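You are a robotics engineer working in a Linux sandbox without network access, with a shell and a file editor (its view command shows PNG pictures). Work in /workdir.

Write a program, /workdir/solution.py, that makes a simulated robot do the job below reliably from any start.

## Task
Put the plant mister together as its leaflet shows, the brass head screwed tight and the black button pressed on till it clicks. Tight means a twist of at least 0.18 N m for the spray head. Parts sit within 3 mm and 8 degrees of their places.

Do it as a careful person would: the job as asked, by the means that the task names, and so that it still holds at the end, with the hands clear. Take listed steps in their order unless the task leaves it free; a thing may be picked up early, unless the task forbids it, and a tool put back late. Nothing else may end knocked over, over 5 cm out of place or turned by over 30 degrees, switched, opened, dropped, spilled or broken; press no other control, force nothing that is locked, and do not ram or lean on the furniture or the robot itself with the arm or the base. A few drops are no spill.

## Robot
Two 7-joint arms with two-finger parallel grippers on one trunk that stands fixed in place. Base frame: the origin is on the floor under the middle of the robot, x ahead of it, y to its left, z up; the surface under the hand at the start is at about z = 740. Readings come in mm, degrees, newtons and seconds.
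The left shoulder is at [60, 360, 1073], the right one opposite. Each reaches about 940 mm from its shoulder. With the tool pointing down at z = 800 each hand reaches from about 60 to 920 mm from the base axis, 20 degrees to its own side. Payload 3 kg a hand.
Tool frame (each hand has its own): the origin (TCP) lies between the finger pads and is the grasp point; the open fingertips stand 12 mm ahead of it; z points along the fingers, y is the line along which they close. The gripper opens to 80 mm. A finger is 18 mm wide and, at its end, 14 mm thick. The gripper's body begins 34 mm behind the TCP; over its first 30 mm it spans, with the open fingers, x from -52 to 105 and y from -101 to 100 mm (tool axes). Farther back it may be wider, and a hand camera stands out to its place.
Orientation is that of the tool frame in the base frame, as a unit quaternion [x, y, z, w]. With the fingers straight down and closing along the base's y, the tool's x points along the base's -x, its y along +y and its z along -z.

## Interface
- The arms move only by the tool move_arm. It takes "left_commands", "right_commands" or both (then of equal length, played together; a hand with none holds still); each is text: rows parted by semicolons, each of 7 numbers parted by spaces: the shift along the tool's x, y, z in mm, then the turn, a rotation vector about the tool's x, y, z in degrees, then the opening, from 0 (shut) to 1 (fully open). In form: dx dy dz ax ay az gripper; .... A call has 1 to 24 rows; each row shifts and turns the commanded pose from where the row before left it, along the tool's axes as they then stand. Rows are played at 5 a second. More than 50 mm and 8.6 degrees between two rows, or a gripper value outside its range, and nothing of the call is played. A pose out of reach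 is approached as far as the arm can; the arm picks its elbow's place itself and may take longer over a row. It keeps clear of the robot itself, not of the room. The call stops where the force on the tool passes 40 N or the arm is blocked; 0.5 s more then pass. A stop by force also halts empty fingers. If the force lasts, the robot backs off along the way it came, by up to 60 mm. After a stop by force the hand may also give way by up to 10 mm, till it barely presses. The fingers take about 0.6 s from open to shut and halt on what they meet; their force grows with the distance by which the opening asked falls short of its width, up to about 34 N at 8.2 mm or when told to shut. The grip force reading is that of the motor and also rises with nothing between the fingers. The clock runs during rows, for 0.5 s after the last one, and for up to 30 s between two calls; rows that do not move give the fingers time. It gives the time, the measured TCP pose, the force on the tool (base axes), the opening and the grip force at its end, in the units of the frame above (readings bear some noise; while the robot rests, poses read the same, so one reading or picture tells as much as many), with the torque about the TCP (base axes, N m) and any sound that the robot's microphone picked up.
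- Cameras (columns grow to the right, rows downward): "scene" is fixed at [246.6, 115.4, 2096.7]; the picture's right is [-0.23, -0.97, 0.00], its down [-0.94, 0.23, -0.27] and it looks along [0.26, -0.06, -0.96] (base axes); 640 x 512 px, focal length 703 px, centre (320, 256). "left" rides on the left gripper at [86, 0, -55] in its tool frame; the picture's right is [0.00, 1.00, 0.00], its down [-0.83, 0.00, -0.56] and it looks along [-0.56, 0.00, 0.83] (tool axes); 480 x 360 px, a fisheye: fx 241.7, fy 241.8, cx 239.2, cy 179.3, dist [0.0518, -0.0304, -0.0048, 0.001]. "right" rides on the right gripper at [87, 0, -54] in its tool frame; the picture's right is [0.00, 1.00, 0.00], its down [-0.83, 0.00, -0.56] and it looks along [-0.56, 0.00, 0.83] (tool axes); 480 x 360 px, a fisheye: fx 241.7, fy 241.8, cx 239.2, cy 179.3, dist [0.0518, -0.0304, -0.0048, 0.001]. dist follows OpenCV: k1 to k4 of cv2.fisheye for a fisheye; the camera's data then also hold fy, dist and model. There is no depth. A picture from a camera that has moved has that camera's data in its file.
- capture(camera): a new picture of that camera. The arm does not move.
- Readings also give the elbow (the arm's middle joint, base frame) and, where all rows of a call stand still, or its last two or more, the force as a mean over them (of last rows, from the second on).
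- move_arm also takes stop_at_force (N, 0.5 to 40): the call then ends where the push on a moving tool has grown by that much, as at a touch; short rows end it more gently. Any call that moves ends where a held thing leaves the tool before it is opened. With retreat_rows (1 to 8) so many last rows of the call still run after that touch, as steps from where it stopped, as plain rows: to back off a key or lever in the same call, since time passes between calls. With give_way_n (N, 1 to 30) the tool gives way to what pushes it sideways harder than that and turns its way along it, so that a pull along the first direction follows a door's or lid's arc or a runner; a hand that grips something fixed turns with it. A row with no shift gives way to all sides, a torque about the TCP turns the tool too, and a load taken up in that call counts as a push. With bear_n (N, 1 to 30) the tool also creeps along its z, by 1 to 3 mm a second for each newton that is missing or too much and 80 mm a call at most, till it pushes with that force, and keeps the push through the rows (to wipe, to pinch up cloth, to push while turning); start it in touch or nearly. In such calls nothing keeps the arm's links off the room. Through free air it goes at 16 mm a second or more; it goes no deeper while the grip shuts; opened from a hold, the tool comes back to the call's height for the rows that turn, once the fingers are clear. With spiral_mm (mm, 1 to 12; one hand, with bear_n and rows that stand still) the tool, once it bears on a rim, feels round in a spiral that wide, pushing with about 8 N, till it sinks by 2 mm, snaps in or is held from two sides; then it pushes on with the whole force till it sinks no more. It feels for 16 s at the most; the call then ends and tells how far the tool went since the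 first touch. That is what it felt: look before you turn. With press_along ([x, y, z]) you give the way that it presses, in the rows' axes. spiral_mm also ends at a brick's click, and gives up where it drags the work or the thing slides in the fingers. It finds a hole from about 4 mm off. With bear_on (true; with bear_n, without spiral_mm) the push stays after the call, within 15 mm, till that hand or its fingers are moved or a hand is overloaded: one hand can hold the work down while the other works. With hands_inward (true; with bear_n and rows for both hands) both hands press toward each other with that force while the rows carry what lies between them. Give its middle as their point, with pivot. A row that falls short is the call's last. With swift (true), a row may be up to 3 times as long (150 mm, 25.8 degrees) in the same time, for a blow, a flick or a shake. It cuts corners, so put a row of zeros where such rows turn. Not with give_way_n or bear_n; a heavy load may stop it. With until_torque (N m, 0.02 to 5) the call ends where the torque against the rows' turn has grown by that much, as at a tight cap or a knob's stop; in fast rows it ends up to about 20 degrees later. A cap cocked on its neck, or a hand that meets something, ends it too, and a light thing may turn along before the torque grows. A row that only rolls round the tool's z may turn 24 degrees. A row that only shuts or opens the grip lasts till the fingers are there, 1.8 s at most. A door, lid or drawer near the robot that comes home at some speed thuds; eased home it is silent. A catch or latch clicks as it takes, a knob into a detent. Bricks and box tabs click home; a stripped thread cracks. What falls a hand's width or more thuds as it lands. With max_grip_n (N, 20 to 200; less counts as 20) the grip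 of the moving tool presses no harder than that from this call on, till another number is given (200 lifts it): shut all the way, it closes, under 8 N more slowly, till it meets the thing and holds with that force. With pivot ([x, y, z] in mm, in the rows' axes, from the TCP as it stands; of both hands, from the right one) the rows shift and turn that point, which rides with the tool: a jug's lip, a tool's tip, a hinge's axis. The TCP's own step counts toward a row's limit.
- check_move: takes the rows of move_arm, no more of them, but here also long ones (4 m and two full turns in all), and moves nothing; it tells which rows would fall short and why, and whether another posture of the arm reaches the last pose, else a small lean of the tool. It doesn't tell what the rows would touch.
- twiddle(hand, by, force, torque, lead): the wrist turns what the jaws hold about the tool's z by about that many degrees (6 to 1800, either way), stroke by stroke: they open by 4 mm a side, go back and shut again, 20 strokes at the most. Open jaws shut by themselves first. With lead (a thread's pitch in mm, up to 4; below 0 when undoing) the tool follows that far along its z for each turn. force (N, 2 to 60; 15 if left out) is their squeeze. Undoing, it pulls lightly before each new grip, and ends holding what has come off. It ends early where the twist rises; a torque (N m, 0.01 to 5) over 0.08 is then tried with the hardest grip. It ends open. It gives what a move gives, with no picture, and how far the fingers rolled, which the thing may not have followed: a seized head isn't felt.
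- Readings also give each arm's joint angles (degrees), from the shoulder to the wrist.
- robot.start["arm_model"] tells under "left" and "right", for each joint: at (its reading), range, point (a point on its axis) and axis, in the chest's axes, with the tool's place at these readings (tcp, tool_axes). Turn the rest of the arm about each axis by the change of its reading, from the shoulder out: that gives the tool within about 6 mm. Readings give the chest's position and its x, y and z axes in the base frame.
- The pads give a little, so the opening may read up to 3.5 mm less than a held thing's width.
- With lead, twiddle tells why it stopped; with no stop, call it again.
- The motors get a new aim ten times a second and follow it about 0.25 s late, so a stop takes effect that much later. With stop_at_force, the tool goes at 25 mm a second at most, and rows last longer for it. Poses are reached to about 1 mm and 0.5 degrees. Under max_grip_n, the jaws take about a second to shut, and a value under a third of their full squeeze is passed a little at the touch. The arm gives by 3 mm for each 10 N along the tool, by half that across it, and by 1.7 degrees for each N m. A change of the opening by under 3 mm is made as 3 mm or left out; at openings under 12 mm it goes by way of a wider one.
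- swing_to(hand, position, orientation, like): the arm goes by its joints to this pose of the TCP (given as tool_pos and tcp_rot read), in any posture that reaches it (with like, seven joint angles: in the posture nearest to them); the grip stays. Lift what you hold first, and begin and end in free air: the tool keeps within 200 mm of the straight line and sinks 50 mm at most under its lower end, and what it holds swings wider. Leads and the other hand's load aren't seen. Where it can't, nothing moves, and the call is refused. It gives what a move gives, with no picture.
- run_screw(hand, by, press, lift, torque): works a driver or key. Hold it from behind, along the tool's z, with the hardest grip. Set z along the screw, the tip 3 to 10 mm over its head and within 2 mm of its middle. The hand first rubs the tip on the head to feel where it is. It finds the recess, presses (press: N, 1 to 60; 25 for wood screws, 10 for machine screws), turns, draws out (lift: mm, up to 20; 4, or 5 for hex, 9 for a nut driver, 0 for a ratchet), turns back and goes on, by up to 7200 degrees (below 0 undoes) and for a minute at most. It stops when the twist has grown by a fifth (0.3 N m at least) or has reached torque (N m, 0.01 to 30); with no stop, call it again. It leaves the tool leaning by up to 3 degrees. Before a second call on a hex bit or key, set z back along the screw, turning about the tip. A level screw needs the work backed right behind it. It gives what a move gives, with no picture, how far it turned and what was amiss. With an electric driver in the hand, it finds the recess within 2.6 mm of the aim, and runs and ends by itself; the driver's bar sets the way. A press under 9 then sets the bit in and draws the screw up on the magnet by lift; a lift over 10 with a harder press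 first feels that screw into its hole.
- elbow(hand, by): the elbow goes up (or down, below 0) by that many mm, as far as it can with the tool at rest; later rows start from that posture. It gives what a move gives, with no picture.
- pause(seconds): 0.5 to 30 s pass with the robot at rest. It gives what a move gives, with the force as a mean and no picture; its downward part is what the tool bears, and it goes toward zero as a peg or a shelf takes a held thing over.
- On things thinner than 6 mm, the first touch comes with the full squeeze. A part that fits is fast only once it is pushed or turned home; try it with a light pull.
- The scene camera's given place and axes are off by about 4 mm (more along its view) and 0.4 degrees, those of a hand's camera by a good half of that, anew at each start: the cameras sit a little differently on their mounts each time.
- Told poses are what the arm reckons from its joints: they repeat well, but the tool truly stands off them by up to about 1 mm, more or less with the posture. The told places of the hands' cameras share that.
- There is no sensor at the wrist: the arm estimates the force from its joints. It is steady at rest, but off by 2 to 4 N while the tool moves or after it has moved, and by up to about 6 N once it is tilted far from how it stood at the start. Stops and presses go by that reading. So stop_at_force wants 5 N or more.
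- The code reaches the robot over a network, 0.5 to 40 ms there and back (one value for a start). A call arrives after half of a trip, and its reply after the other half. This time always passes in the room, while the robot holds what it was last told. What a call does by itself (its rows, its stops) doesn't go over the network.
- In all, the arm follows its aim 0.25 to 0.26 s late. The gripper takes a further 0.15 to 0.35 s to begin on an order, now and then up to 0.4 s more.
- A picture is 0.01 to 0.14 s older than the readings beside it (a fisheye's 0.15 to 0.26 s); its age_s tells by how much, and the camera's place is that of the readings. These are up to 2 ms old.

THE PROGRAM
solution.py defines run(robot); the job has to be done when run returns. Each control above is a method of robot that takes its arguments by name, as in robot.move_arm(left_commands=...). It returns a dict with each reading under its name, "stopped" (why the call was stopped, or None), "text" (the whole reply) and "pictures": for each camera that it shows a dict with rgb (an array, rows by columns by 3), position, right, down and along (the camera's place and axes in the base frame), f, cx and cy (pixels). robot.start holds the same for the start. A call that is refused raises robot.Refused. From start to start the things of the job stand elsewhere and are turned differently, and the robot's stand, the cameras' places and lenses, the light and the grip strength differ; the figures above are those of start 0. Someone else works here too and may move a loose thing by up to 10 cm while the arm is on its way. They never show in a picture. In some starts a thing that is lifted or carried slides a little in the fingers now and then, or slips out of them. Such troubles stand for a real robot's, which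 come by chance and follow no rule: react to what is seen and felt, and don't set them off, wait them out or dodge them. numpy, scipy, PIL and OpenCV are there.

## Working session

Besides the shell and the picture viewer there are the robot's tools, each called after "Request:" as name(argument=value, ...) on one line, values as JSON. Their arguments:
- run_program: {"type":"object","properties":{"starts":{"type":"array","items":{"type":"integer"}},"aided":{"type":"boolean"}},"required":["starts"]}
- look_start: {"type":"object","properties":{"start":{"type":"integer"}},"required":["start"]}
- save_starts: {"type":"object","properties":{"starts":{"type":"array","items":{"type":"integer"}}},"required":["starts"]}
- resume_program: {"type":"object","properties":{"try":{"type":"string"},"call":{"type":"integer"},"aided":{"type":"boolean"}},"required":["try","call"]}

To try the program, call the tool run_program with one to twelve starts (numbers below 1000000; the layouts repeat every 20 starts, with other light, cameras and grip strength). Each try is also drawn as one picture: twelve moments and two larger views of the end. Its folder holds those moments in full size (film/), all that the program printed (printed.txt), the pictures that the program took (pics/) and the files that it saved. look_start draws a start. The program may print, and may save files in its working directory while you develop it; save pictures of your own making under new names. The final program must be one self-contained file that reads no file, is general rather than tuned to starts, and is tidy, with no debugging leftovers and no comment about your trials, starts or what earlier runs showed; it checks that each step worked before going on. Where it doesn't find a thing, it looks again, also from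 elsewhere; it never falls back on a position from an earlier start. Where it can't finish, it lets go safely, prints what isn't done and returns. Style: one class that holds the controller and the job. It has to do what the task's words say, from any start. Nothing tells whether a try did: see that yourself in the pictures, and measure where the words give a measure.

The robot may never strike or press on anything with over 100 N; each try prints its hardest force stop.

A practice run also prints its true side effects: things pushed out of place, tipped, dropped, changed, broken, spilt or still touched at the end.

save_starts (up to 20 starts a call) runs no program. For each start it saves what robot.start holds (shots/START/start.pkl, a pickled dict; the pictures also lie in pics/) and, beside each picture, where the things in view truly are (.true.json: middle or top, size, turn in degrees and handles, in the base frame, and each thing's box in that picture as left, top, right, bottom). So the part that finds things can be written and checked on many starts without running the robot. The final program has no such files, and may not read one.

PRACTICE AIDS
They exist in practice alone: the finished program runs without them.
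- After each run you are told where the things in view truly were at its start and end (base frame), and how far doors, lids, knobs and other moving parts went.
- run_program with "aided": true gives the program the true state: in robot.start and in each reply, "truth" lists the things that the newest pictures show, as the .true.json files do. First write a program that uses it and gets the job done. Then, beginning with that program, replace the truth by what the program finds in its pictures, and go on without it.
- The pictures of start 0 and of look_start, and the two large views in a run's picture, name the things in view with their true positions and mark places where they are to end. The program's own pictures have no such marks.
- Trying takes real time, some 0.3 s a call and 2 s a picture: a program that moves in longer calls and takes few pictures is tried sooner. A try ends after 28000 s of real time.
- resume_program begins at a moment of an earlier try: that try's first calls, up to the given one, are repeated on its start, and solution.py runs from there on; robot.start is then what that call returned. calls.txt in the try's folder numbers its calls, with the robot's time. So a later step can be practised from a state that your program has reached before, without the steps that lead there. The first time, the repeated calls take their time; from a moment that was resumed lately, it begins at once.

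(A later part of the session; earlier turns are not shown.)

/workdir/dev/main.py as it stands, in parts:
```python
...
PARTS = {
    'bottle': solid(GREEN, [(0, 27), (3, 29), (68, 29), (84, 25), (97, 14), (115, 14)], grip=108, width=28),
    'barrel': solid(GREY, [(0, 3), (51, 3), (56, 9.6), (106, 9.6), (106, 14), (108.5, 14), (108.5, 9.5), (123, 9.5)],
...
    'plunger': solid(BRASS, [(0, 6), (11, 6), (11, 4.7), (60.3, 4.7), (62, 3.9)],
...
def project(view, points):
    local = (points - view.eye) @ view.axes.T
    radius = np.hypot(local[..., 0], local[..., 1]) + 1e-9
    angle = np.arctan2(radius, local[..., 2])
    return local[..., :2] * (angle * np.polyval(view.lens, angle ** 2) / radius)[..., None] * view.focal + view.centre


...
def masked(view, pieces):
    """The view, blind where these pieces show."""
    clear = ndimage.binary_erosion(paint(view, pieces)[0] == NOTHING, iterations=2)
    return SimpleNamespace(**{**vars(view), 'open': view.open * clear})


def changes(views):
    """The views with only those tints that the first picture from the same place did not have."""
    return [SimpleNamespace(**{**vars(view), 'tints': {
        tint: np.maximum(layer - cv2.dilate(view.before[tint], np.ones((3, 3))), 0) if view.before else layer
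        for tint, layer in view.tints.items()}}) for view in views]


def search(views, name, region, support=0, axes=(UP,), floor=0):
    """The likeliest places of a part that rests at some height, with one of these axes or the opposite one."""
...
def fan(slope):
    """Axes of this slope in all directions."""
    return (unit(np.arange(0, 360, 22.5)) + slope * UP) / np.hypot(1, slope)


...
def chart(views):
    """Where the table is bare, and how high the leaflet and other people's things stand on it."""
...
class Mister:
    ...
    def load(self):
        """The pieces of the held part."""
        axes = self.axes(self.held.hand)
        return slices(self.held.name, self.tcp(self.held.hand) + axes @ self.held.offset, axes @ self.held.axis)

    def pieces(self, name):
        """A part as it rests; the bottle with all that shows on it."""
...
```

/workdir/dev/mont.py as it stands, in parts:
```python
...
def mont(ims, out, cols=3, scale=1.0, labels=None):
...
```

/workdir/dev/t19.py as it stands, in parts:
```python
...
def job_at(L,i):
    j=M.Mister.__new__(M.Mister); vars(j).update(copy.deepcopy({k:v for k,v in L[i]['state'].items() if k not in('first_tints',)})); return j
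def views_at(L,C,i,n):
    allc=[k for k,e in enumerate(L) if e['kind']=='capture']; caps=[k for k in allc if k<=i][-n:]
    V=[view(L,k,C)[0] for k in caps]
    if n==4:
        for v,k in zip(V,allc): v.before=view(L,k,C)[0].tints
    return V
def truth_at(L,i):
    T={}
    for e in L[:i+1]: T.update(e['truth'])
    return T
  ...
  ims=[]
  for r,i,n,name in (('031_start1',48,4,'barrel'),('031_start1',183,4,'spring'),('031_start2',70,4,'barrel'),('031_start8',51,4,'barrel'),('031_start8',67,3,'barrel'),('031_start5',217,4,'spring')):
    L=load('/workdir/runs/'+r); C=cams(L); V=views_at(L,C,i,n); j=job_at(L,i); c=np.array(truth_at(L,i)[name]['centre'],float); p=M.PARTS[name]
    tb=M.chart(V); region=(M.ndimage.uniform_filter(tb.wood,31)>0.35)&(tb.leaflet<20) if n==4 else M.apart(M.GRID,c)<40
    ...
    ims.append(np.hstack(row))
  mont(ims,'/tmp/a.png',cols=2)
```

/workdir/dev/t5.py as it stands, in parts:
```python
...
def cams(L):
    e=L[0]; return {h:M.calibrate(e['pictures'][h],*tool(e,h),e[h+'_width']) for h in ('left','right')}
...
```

```bash
cd /workdir; cat > dev/t21.py <<'E'
from t19 import *
import time,cProfile,pstats
r,i,n,name='031_start1',183,4,'spring'
L=load('/workdir/runs/'+r); C=cams(L); V=views_at(L,C,i,n); j=job_at(L,i); j.mistaken=[]; t=truth_at(L,i)[name]; c=np.array(t['centre'],float); p=M.PARTS[name]
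known=[q for o in j.at if o!=name for q in j.pieces(o)]; W=[M.masked(v,known) for v in V]; X=M.changes(W)
rows=[]
for get in (lambda k:V[k].rgb,lambda k:np.dstack([V[k].tints[M.GREY]*255,W[k].open*80,X[k].tints[M.GREY]*255]).astype(np.uint8)):
    rows.append(np.hstack([cv2.resize(cv2.getRectSubPix(get(k),(60,60),tuple(float(x) for x in M.project(V[k],c[None])[0])),(240,240),interpolation=cv2.INTER_NEAREST) for k in range(4)]))
mont(rows,'/tmp/a.png',cols=1)
tb=M.chart(V); region=(M.ndimage.uniform_filter(tb.wood,31)>0.35)&(tb.leaflet<20)
for Z in (W,X): print([(round(q.score,2),round(np.linalg.norm(q.base+q.axis*15-c))) for q in M.search(Z,name,region,0,M.fan(0))])
pr=cProfile.Profile(); pr.enable(); M.search(X,'barrel',region,0,M.fan(0.1)); pr.disable(); pstats.Stats(pr).sort_stats('tottime').print_stats(6)
E
cd dev; python t21.py | grep -v "^$" | cut -c1-150
```

```text
[(np.float64(0.58), 279), (np.float64(0.58), 279), (np.float64(0.37), 1), (np.float64(0.37), 1), (np.float64(0.22), 478), (np.float64(0.22), 478), (np
[(np.float64(0.36), 1), (np.float64(0.36), 1)]
         285598 function calls in 15.607 seconds
   Ordered by: internal time
   List reduced from 167 to 6 due to restriction <6>
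   ncalls  tottime  percall  cumtime  percall filename:lineno(function)
       90    4.474    0.050   12.767    0.142 /workdir/dev/main.py:268(contrast)
     4168    3.860    0.001    4.347    0.001 /workdir/dev/main.py:162(project)
     4324    3.243    0.001    3.243    0.001 {remap}
     4925    0.986    0.000    0.986    0.000 {method 'reduce' of 'numpy.ufunc' objects}
     1100    0.985    0.001    0.985    0.001 /workdir/dev/main.py:262(moved)
    10803    0.589    0.000    0.589    0.000 {method 'astype' of 'numpy.ndarray' objects}
```

View /tmp/a.png

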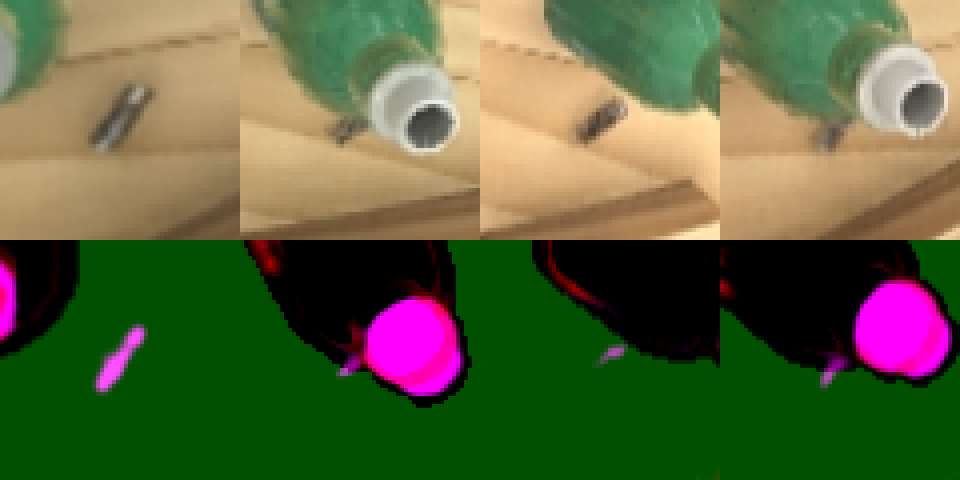

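```bash
cd /workdir; wc -l dev/main.py solution.py; ls runs | tail -5
```

```text
  1160 dev/main.py
  1218 solution.py
  2378 total
030_start6
031_start1
031_start2
031_start5
031_start8
```

```bash
cd /workdir; sed -n 1,420p dev/main.py
```

```text
"""Puts the plant mister together: barrel, spring and plunger go into the bottle, then the head and the button on it.

The parts are solids of revolution. They are found by fitting their outlines to the hand cameras' pictures.
Lengths are in mm and angles in degrees. A hand's orientation is a yaw about the vertical and a lean about the line
along which it closes; with both at zero it points down, its camera toward the robot.
"""
from itertools import product
from types import SimpleNamespace

import cv2
import numpy as np
from scipy import ndimage
from scipy.spatial import cKDTree
from scipy.spatial.transform import Rotation

TABLE = 740.0
UP = np.array([0.0, 0.0, 1.0])
STILL = [0] * 6
GREEN, BRASS, GREY, BLACK, HOLE = range(5)
NOTHING = 255


def solid(tint, profile, grip, width, rest=0, release=0, seat=0, bore=0, piston=0, slope=0, sway=0):
    """A part. Its profile is (height, radius) from the base up; `bore` is a hole in its top, `piston` a black foot.

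    The fingers hold it at the height `grip`, `width` apart. `rest`, `release` and `seat` are the heights of its base
    over the table as it is laid out, as it is let go and when it is home. Its axis has a `slope` where it lies, and
    may lean by `sway` in its slot of the rack.
    """
    profile = np.array(profile, float)
    return SimpleNamespace(tint=tint, profile=profile, length=profile[-1, 0], radius=profile[:, 1].max(), grip=grip,
                           width=width, rest=rest, release=release, seat=seat, bore=bore, piston=piston,
                           slope=slope, sway=sway)


PARTS = {
    'bottle': solid(GREEN, [(0, 27), (3, 29), (68, 29), (84, 25), (97, 14), (115, 14)], grip=108, width=28),
    'barrel': solid(GREY, [(0, 3), (51, 3), (56, 9.6), (106, 9.6), (106, 14), (108.5, 14), (108.5, 9.5), (123, 9.5)],
                    grip=123, width=18.5, rest=6, release=10, seat=10, bore=7, slope=0.1),
    'spring': solid(GREY, [(0, 6), (30, 6)], grip=32, width=11, rest=32, release=113, seat=78, sway=30),
    'plunger': solid(BRASS, [(0, 6), (11, 6), (11, 4.7), (60.3, 4.7), (62, 3.9)],
                     grip=60, width=9, rest=22, release=110.5, seat=110, piston=11, slope=-0.025, sway=10),
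    'head': solid(BRASS, [(0, 18.6), (13.5, 18.6), (13.5, 17.2), (29, 14), (32, 12.6)],
                  grip=20, width=36.5, release=120, seat=112, bore=5.2),
    'button': solid(BLACK, [(0, 12), (12.5, 12.4), (14, 8), (15, 0)], grip=13.5, width=24, release=162, seat=164),
}
RACKED = ('barrel', 'spring', 'plunger')
RACK_PITCH, RACK_SIZE, RACK_TOP, RACK_RIM = 50, (150, 60), 42, 46
NOZZLE_HEIGHT, NOZZLE_REACH = 23, 40.5
NECK_TOP, HEAD_DOWN, THREAD_TURN = 115, 105, 1300
CROWN_GRIP = 139.5
TIGHT, FIRM = 0.28, 0.5  # N m: the twist that is accepted, and the one that is aimed at

SHOULDER = {'left': np.array([60.0, 360.0, TABLE]), 'right': np.array([60.0, -360.0, TABLE])}
PARK = {'left': np.array([380.0, 480.0, 1050.0]), 'right': np.array([380.0, -480.0, 1050.0])}
OTHER, INWARD = {'left': 'right', 'right': 'left'}, {'left': -1, 'right': 1}
HANDOVER = np.array([620.0, 0.0, 1200.0])
REACH, TRAVEL = 745, 1010
HOLD_LEAN, HOLD_HEIGHT = -62, 73
HOLD_POSTURE = [10, 10, 20, 135, 140, 30, -165]
PARK_POSTURE = [-10, -35, 0, 155, 0, 60, -10]
# Boxes as ranges of the tool's x, y and z; a finger's y counts outward from its pad.
FINGER = [((-9, 9), (0, 14), (-12, 12)), ((-12, 12), (0, 28), (-35, -12))]
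BODY = [((-22, 22), (-101, 101), (-110, -35)), ((-52, -30), (-15, 15), (-80, -45)), ((75, 110), (-15, 15), (-85, -47)),
        ((22, 75), (-15, 15), (-100, -70)), ((-45, 45), (-45, 45), (-200, -110))]


def lattice(*ranges):
    return np.stack(np.meshgrid(*ranges, indexing='ij'), -1)


CELL = 4
GRID = lattice(np.arange(300.0, 1000, CELL), np.arange(-520.0, 480, CELL), [TABLE])[:, :, 0]


def unit(angle):
    angle = np.radians(angle)
    return np.stack([np.cos(angle), np.sin(angle), 0 * angle], -1)


def bearing(vector):
    return np.degrees(np.arctan2(vector[1], vector[0]))


def tilt(axis):
    return np.degrees(np.arctan2(np.hypot(axis[0], axis[1]), axis[2]))


def apart(a, b):
    """Level distance."""
    return np.linalg.norm((a - b)[..., :2], axis=-1)


def raised(point, height):
    """The point of the same vertical at this height over the table."""
    return np.array([point[0], point[1], TABLE + height])


def wrap(angle, period=360):
    return (angle + period / 2) % period - period / 2


def ramp(value, low, high):
    return np.clip((value - low) / (high - low), 0, 1)


def tool_axes(yaw, lean=0.0):
    return Rotation.from_euler('ZY', [yaw, 180 + lean], degrees=True).as_matrix()


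def hand_points(tcp, yaw, lean, width):
    """Points that fill the hand at this pose."""
    def fill(boxes):
        return np.vstack([lattice(*[np.linspace(a, b, (b - a) // 14 + 2) for a, b in box]).reshape(-1, 3)
                          for box in boxes])
    finger = fill(FINGER) + [0, width / 2, 0]
    return tcp + np.vstack([finger, finger * [1, -1, 1], fill(BODY)]) @ tool_axes(yaw, lean).T


def unwind(hand, tcp, yaw, lean):
    """The yaw in the wrist's range that gives this pose; None where there is none, or the wrist is out of reach."""
    easiest = bearing(tcp - SHOULDER[hand]) + 40 * INWARD[hand]
    wrist = tcp - 207 * tool_axes(yaw, lean)[:, 2]
    within = abs(wrap(yaw - easiest)) < 146 and (not lean or apart(wrist, SHOULDER[hand]) < REACH + 25)
    return easiest + wrap(yaw - easiest) if within else None


def caution(room):
    """Options that make a move slow and end it at a touch, where there is little room for the hand."""
    return {'stop_at_force': 10} if room < 12 else {}


def clicked(reply):
    return any(sound in str(reply.get('heard')) for sound in ('snap', 'click'))


def headroom(clearance, points, height):
    """The least height, from this one up, by which these points have to be raised to be clear of everything."""
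    while height < TRAVEL + 20 and clearance(points + height * UP) < 15:
        height += 15
    return height


def climb(score, start, spread, rounds):
    """Maximises a batch score by a random search that narrows round by round."""
    rng = np.random.default_rng(0)
    best, spread = np.array(start, float), np.array(spread, float)
    for count in [800] + [150] * rounds:
        trials = best + rng.uniform(-1, 1, (count, len(best))) * spread
        trials[0] = best
        best, spread = trials[score(trials).argmax()], spread / 2
    return best


def fisheye(picture, eye):
    u, _, v = np.linalg.svd([picture['right'], picture['down'], picture['along']])
    return SimpleNamespace(rgb=picture['rgb'], eye=np.array(eye), axes=u @ v,
                           lens=[*picture['dist'][::-1], 1], focal=np.array([picture['f'], picture['fy']]),
                           centre=np.array([picture['cx'], picture['cy']]))


def project(view, points):
    local = (points - view.eye) @ view.axes.T
    radius = np.hypot(local[..., 0], local[..., 1]) + 1e-9
    angle = np.arctan2(radius, local[..., 2])
    return local[..., :2] * (angle * np.polyval(view.lens, angle ** 2) / radius)[..., None] * view.focal + view.centre


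def sample(image, pixels):
    rows = pixels.reshape(-1, pixels.shape[-2], 2).astype(np.float32)
    return cv2.remap(image, rows, None, cv2.INTER_LINEAR).reshape(pixels.shape[:-1] + image.shape[2:])


def calibrate(picture, tcp, axes, width):
    """A camera's place on its hand, by the seams between pads and fingers, and its colour of the table."""
    view = fisheye(picture, picture['position'])
    grey = cv2.GaussianBlur(view.rgb.mean(2).astype(np.float32), (0, 0), 0.7)
    corner = np.array([10.0, width / 2 + 8.8, -5.8])
    seam = corner + [step for d in range(2, 16, 2) for step in ((0, 0, d), (-d, 0, 0))]
    seam = np.vstack([seam, seam * [1, -1, 1]])
    outward = np.sign(seam) * [0, 1, 0]

    def step(offsets, gap):
        finger, pad = (sample(grey, project(view, tcp + (seam + d * outward - offsets[:, None]) @ axes.T))
                       for d in (gap, -gap))
        return (finger - pad).mean(1)
    rough = climb(lambda offsets: step(offsets, 2.0), [0, 0, 0], [9, 9, 9], 4)
    offset = climb(lambda offsets: step(offsets, 0.5), rough, [2, 2, 2], 6)
    wood = sample(view.rgb, project(view, GRID[45:105:2, 80:170:2].reshape(-1, 3)))
    unclipped = wood[:, 0] <= max(250, np.percentile(wood[:, 0], 20))
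    return SimpleNamespace(mount=axes.T @ (view.eye - tcp) + offset, wood=np.median(wood[unclipped], 0))


def make_view(picture, camera, tcp, axes, width, held):
    """A picture with its layers: how much each pixel has of each tint, of bare wood, and whether the hand hides it."""
    view = fisheye(picture, tcp + axes @ camera.mount)
    view.before = None
    smooth = cv2.GaussianBlur(view.rgb.astype(np.float32), (0, 0), 0.7)
    view.colour = np.log((smooth + 8) / (camera.wood + 8)).astype(np.float32)
    red, light, blue = view.colour.transpose(2, 0, 1)
    red = np.where(view.rgb[..., 0] > 250, np.maximum(red, light), red)
    green, blue = light - red, blue - (red + light) / 2
    plain = ramp(green, 0.36, 0.24)
    view.tints = {GREEN: ramp(green, 0.1, 0.35), BRASS: ramp(blue, -0.1, -0.55), GREY: plain * ramp(blue, 0.05, 0.2),
                  BLACK: plain * ramp(blue, -0.4, -0.2) * ramp(light, -0.25, -0.85), HOLE: ramp(light, -0.1, -1.5)}
    view.wood = ramp(abs(green), 0.13, 0.09) * ramp(abs(blue + 0.03), 0.18, 0.13)
    boxes = [lattice((-11, 11), side * (width / 2 + np.array(ys)), zs) for side in (1, -1)
             for ys, zs in (((0, 17), (-12, 13)), ((5, 30), (-24, 0)), ((12, 42), (-36, -16)))]
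    boxes += [lattice((-20, 26), (y, y + 20), (-36, -35)) for y in range(-100, 100, 20)]
    hand = [(tcp + box.reshape(-1, 3) @ axes.T, GREY) for box in boxes]
    rows, columns = np.indices(light.shape)
    lit = np.hypot(columns - view.centre[0], rows - view.centre[1]) < 1.03 * view.focal[0]
    view.open = ndimage.binary_erosion(lit & (paint(view, hand + held)[0] == NOTHING), iterations=3).astype(np.float32)
    return view


def slices(name, base, axis=UP, bore=True):
    """A part as thin convex pieces, each with its tint."""
    part = PARTS[name]
    circle = unit(np.arange(0, 360, 12))[:, :2] @ np.linalg.svd([axis])[2][1:]
    pieces = []
    for low, high in zip(part.profile, part.profile[1:]):
        levels = np.linspace(low, high, int(high[0] - low[0]) // 4 + 2)
        rings = [base + height * axis + radius * circle for height, radius in levels]
        pieces += [(np.vstack(pair), BLACK if high[0] <= part.piston else part.tint) for pair in zip(rings, rings[1:])]
    if part.bore and bore:
        pieces.append((base + (part.length + 0.1) * axis + part.bore * circle, HOLE))
    return pieces


def corners(pieces):
    return np.vstack([points for points, _ in pieces])


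def paint(view, pieces, scale=1):
    """Draws the pieces' tints from far to near; also gives each piece's hull."""
    canvas = np.full(np.array(view.rgb.shape[:2]) * scale, NOTHING, np.uint8)
    hulls = []
    for points, tint in sorted(pieces, key=lambda piece: -np.linalg.norm(piece[0].mean(0) - view.eye)):
        pixels = project(view, points)
        order = cv2.convexHull(pixels.astype(np.float32), returnPoints=False)[:, 0]
        cv2.fillConvexPoly(canvas, np.round(pixels[order] * scale * 16).astype(np.int32), tint, shift=4)
        hulls.append((points[order], pixels[order], tint))
    return canvas, hulls


def outline(view, pieces, floor):
    """The visible edges above a height over the table, weighted so that all their directions count alike."""
    canvas, hulls = paint(view, pieces, 4)
    points = np.vstack([(hull + np.roll(hull, -1, 0)) / 2 for hull, _, _ in hulls])
    sides = np.vstack([np.roll(pixels, -1, 0) - pixels for _, pixels, _ in hulls])
    tints = np.concatenate([[tint] * len(pixels) for _, pixels, tint in hulls])
    lengths = np.linalg.norm(sides, axis=1) + 1e-9
    normals = sides[:, ::-1] * [1, -1] / lengths[:, None]
    inner, outer = (sample(canvas, 4 * (project(view, points) + d * normals)) for d in (-0.6, 0.6))
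    keep = (inner == tints) & (outer != tints) & (outer != HOLE) & (points[:, 2] > TABLE + floor - 1)
    sectors = (tints * 8 + np.round(np.arctan2(*normals.T) * 4 / np.pi).astype(int) % 8)[keep]
    weights = lengths[keep] / (np.bincount(sectors, lengths[keep])[sectors] + 4)
    return SimpleNamespace(view=view, points=points[keep], normals=normals[keep], tints=tints[keep], weights=weights)


def moved(points, motions, pivot):
    """The points after each motion, a shift and a rotation vector about the pivot."""
    turns = Rotation.from_rotvec(-motions[:, 3:], degrees=True).as_matrix()
    return (points - pivot) @ turns + pivot + motions[:, None, :3]


def contrast(edges, motions, pivot, gaps, sharp=False):
    """For each motion of the outlines, how well the pictures show each edge's tint on its inner side alone."""
    found = seen = 0
    for edge in edges:
        pixels = project(edge.view, moved(edge.points, motions, pivot))
        steps = np.zeros(pixels.shape[:2])
        for gap in gaps:
            inner, outer = pixels - gap * edge.normals, pixels + gap * edge.normals
            for tint in set(edge.tints):
                layer, own = edge.view.tints[tint], edge.tints == tint
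                steps[:, own] += sample(layer, inner[:, own]) - sample(layer, outer[:, own])
            if sharp:
                change = sample(edge.view.colour, inner) - sample(edge.view.colour, outer)
                steps += np.minimum(np.linalg.norm(change, axis=-1), 1)
        weights = edge.weights * sample(edge.view.open, pixels)
        found, seen = found + (steps * weights).sum(1) / len(gaps), seen + weights.sum(1)
    return found / np.maximum(seen, sum(edge.weights.sum() for edge in edges) / 2)


def fit(views, pieces, base, shift, floor=0, axis=UP, turn=(0, 0, 0)):
    """Moves pieces onto the pictures, within a shift and a turn. Gives their base, their axis and a score up to 1."""
    spread, marks = np.array([*shift, *turn]), np.array([base, base + axis])
    for gaps, rounds, sharp in (((2, 5), 2, False), ((0.8, 1.6), 4, True)):
        edges = [edge for edge in (outline(view, pieces, floor) for view in views) if len(edge.points)]
        if not edges:
            return SimpleNamespace(base=base, axis=axis, score=0.0)
        pivot = edges[0].points.mean(0)
        motion = climb(lambda motions: contrast(edges, motions, pivot, gaps, sharp), np.zeros(6), spread, rounds)[None]
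        pieces = [(moved(points, motion, pivot)[0], tint) for points, tint in pieces]
        marks, spread = moved(marks, motion, pivot)[0], np.minimum(spread, [3, 3, 3, 8, 8, 8])
    return SimpleNamespace(base=marks[0], axis=marks[1] - marks[0], score=contrast(edges, motion, pivot, (2, 3))[0])


def fit_part(views, name, base, shift, floor=0, axis=UP, turn=(0, 0, 0)):
    return fit(views, slices(name, base, axis), base, shift, floor, axis, turn)


def vote(views, points, layer):
    """The mean of layer(view, pixels) at these points, over the views that show them."""
    found = seen = 0
    for view in views:
        pixels = project(view, points)
        visible = sample(view.open, pixels)
        found, seen = found + visible * layer(view, pixels), seen + visible
    return found / np.maximum(seen, min(2, len(views)))


def masked(view, pieces):
    """The view, blind where these pieces show."""
    clear = ndimage.binary_erosion(paint(view, pieces)[0] == NOTHING, iterations=2)
    return SimpleNamespace(**{**vars(view), 'open': view.open * clear})


def changes(views):
    """The views with only those tints that the first picture from the same place did not have."""
    return [SimpleNamespace(**{**vars(view), 'tints': {
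        tint: np.maximum(layer - cv2.dilate(view.before[tint], np.ones((3, 3))), 0) if view.before else layer
        for tint, layer in view.tints.items()}}) for view in views]


def search(views, name, region, support=0, axes=(UP,), floor=0):
    """The likeliest places of a part that rests at some height, with one of these axes or the opposite one."""
    if not region.any():
        return []
    part, box = PARTS[name], ndimage.find_objects(region.astype(int))[0]
    lowest = corners(slices(name, -part.length / 2 * axes[0], axes[0]))[:, 2].min()
    middles = GRID[box] + (support - lowest) * UP

    def stands_out(view, pixels):
        across = np.cross(points - view.eye, axis)
        across *= (np.interp(level, *part.profile.T) + 7) / (np.linalg.norm(across, axis=-1, keepdims=True) + 1e-6)
        beside = [sample(view.tints[part.tint], project(view, points + side * across)) for side in (1, -1)]
        return sample(view.tints[part.tint], pixels) - np.maximum(*beside)
    evidence = np.zeros((len(axes), *middles.shape[:2]))
    for layer, axis in zip(evidence, axes):
        for level in np.linspace(max(floor - support, 0), part.length, 9)[1::2]:
            points = middles + (level - part.length / 2) * axis
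            layer += ndimage.gaussian_filter(vote(views, points, stands_out), 0.6) * region[box] / 4
    best = evidence.max(0)
    peaks = [tuple(peak) for peak in np.argwhere((best == ndimage.maximum_filter(best, 9)) & (best > 0.1))]
    places, propped = [], 0.2 < abs(axes[0][2]) < 0.9
    turn = (16 * propped, 16 * propped, 20 * (len(axes) > 2))
    for peak in sorted(peaks, key=lambda peak: -best[peak])[:5]:
        likeliest = evidence[:, peak[0], peak[1]].argmax()
        for index in {likeliest, likeliest - len(axes) // 2}:
            base = middles[peak] - part.length / 2 * axes[index]
            places.append(fit_part(views, name, base, (10, 10, 8 * propped), floor, axes[index], turn))
    return places


def fan(slope):
    """Axes of this slope in all directions."""
    return (unit(np.arange(0, 360, 22.5)) + slope * UP) / np.hypot(1, slope)


def coil_shows(view, mouth):
    """Seen from straight above, a spring narrows the dark bottom of the barrel."""
    points = mouth + lattice(np.arange(-8, 8.1, 0.5), np.arange(-8, 8.1, 0.5), [0])[:, :, 0]
    light = sample(view.rgb, project(view, points))[..., 1]
    return (light < 0.7 * light.min() + 0.3 * light.max()).sum() / 4


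def socket_shows(views, top):
    """Whether the middle of a black top is darker than the ring around it."""
    circle = unit(np.arange(0, 360, 30))
    middle, ring = (np.median(vote(views, top + radius * circle, lambda view, at: sample(view.colour, at)[..., 1]))
                    for radius in (2, 8.5))
    return middle < ring - 0.5


def find_nozzle(views, base, axis, brass, expected):
    """The direction in which brass sticks out of the head; `brass` are the pieces that may hide it."""
    angles = np.arange(0, 360, 2.0)
    points = base + NOZZLE_HEIGHT * axis + np.arange(24, NOZZLE_REACH - 1, 1.5)[:, None, None] * unit(angles)
    score = -abs(wrap(angles - expected)) / 90
    for view in views:
        score = score + sample(masked(view, brass).open * (2 * view.tints[BRASS] - 0.8), project(view, points)).sum(0)
    return angles[ndimage.gaussian_filter1d(score, 2, mode='wrap').argmax()]


def chart(views):
    """Where the table is bare, and how high the leaflet and other people's things stand on it."""
    wood = vote(views, GRID, lambda view, pixels: sample(view.wood, pixels))
    paper = vote(views, GRID, lambda view, pixels: sample(view.tints[GREY] * (1 - view.tints[BLACK]), pixels))
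    paper = ndimage.binary_opening((paper > 0.6) & (GRID[..., 0] > 600), np.ones((3, 12)))
    leaflet = np.minimum(np.cumsum(np.maximum.accumulate(paper), 0) * CELL * 3.0, 270)
    copper = vote(views, GRID, lambda view, pixels: sample(cv2.dilate(view.tints[BRASS], np.ones((9, 9))), pixels))
    return SimpleNamespace(wood=wood, leaflet=leaflet, copper=copper > 0.6)


class Mister:
    """The controller and the job. A step that goes wrong raises RuntimeError and is tried again after a fresh look."""

    def __init__(self, robot):
        self.robot = robot
        self.readings = dict(robot.start)
        self.opening = dict.fromkeys(SHOULDER, 1.0)
        self.yaw = dict.fromkeys(SHOULDER, 0.0)
        self.cameras = {hand: calibrate(robot.start['pictures'][hand], self.tcp(hand), self.axes(hand),
                                        self.width(hand)) for hand in SHOULDER}
        self.at = {}  # the base of the bottle, and of each part that is not on it yet
        self.up = dict.fromkeys(PARTS, UP)  # their axes
        self.handled = set()  # parts that have been in a hand, so that they may have toppled
        self.mistaken = []  # places where a fallen part seemed to be, but was not
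        self.first_tints = {}  # what the first picture from each place of the survey showed
        self.stack = {'bottle': 0.0}  # the parts put together so far, with their heights
        self.nozzle = 0.0
        self.turned = 0.0
        self.rack = self.table = self.clutter = None
        self.held = self.hold = None

    # Moving
```

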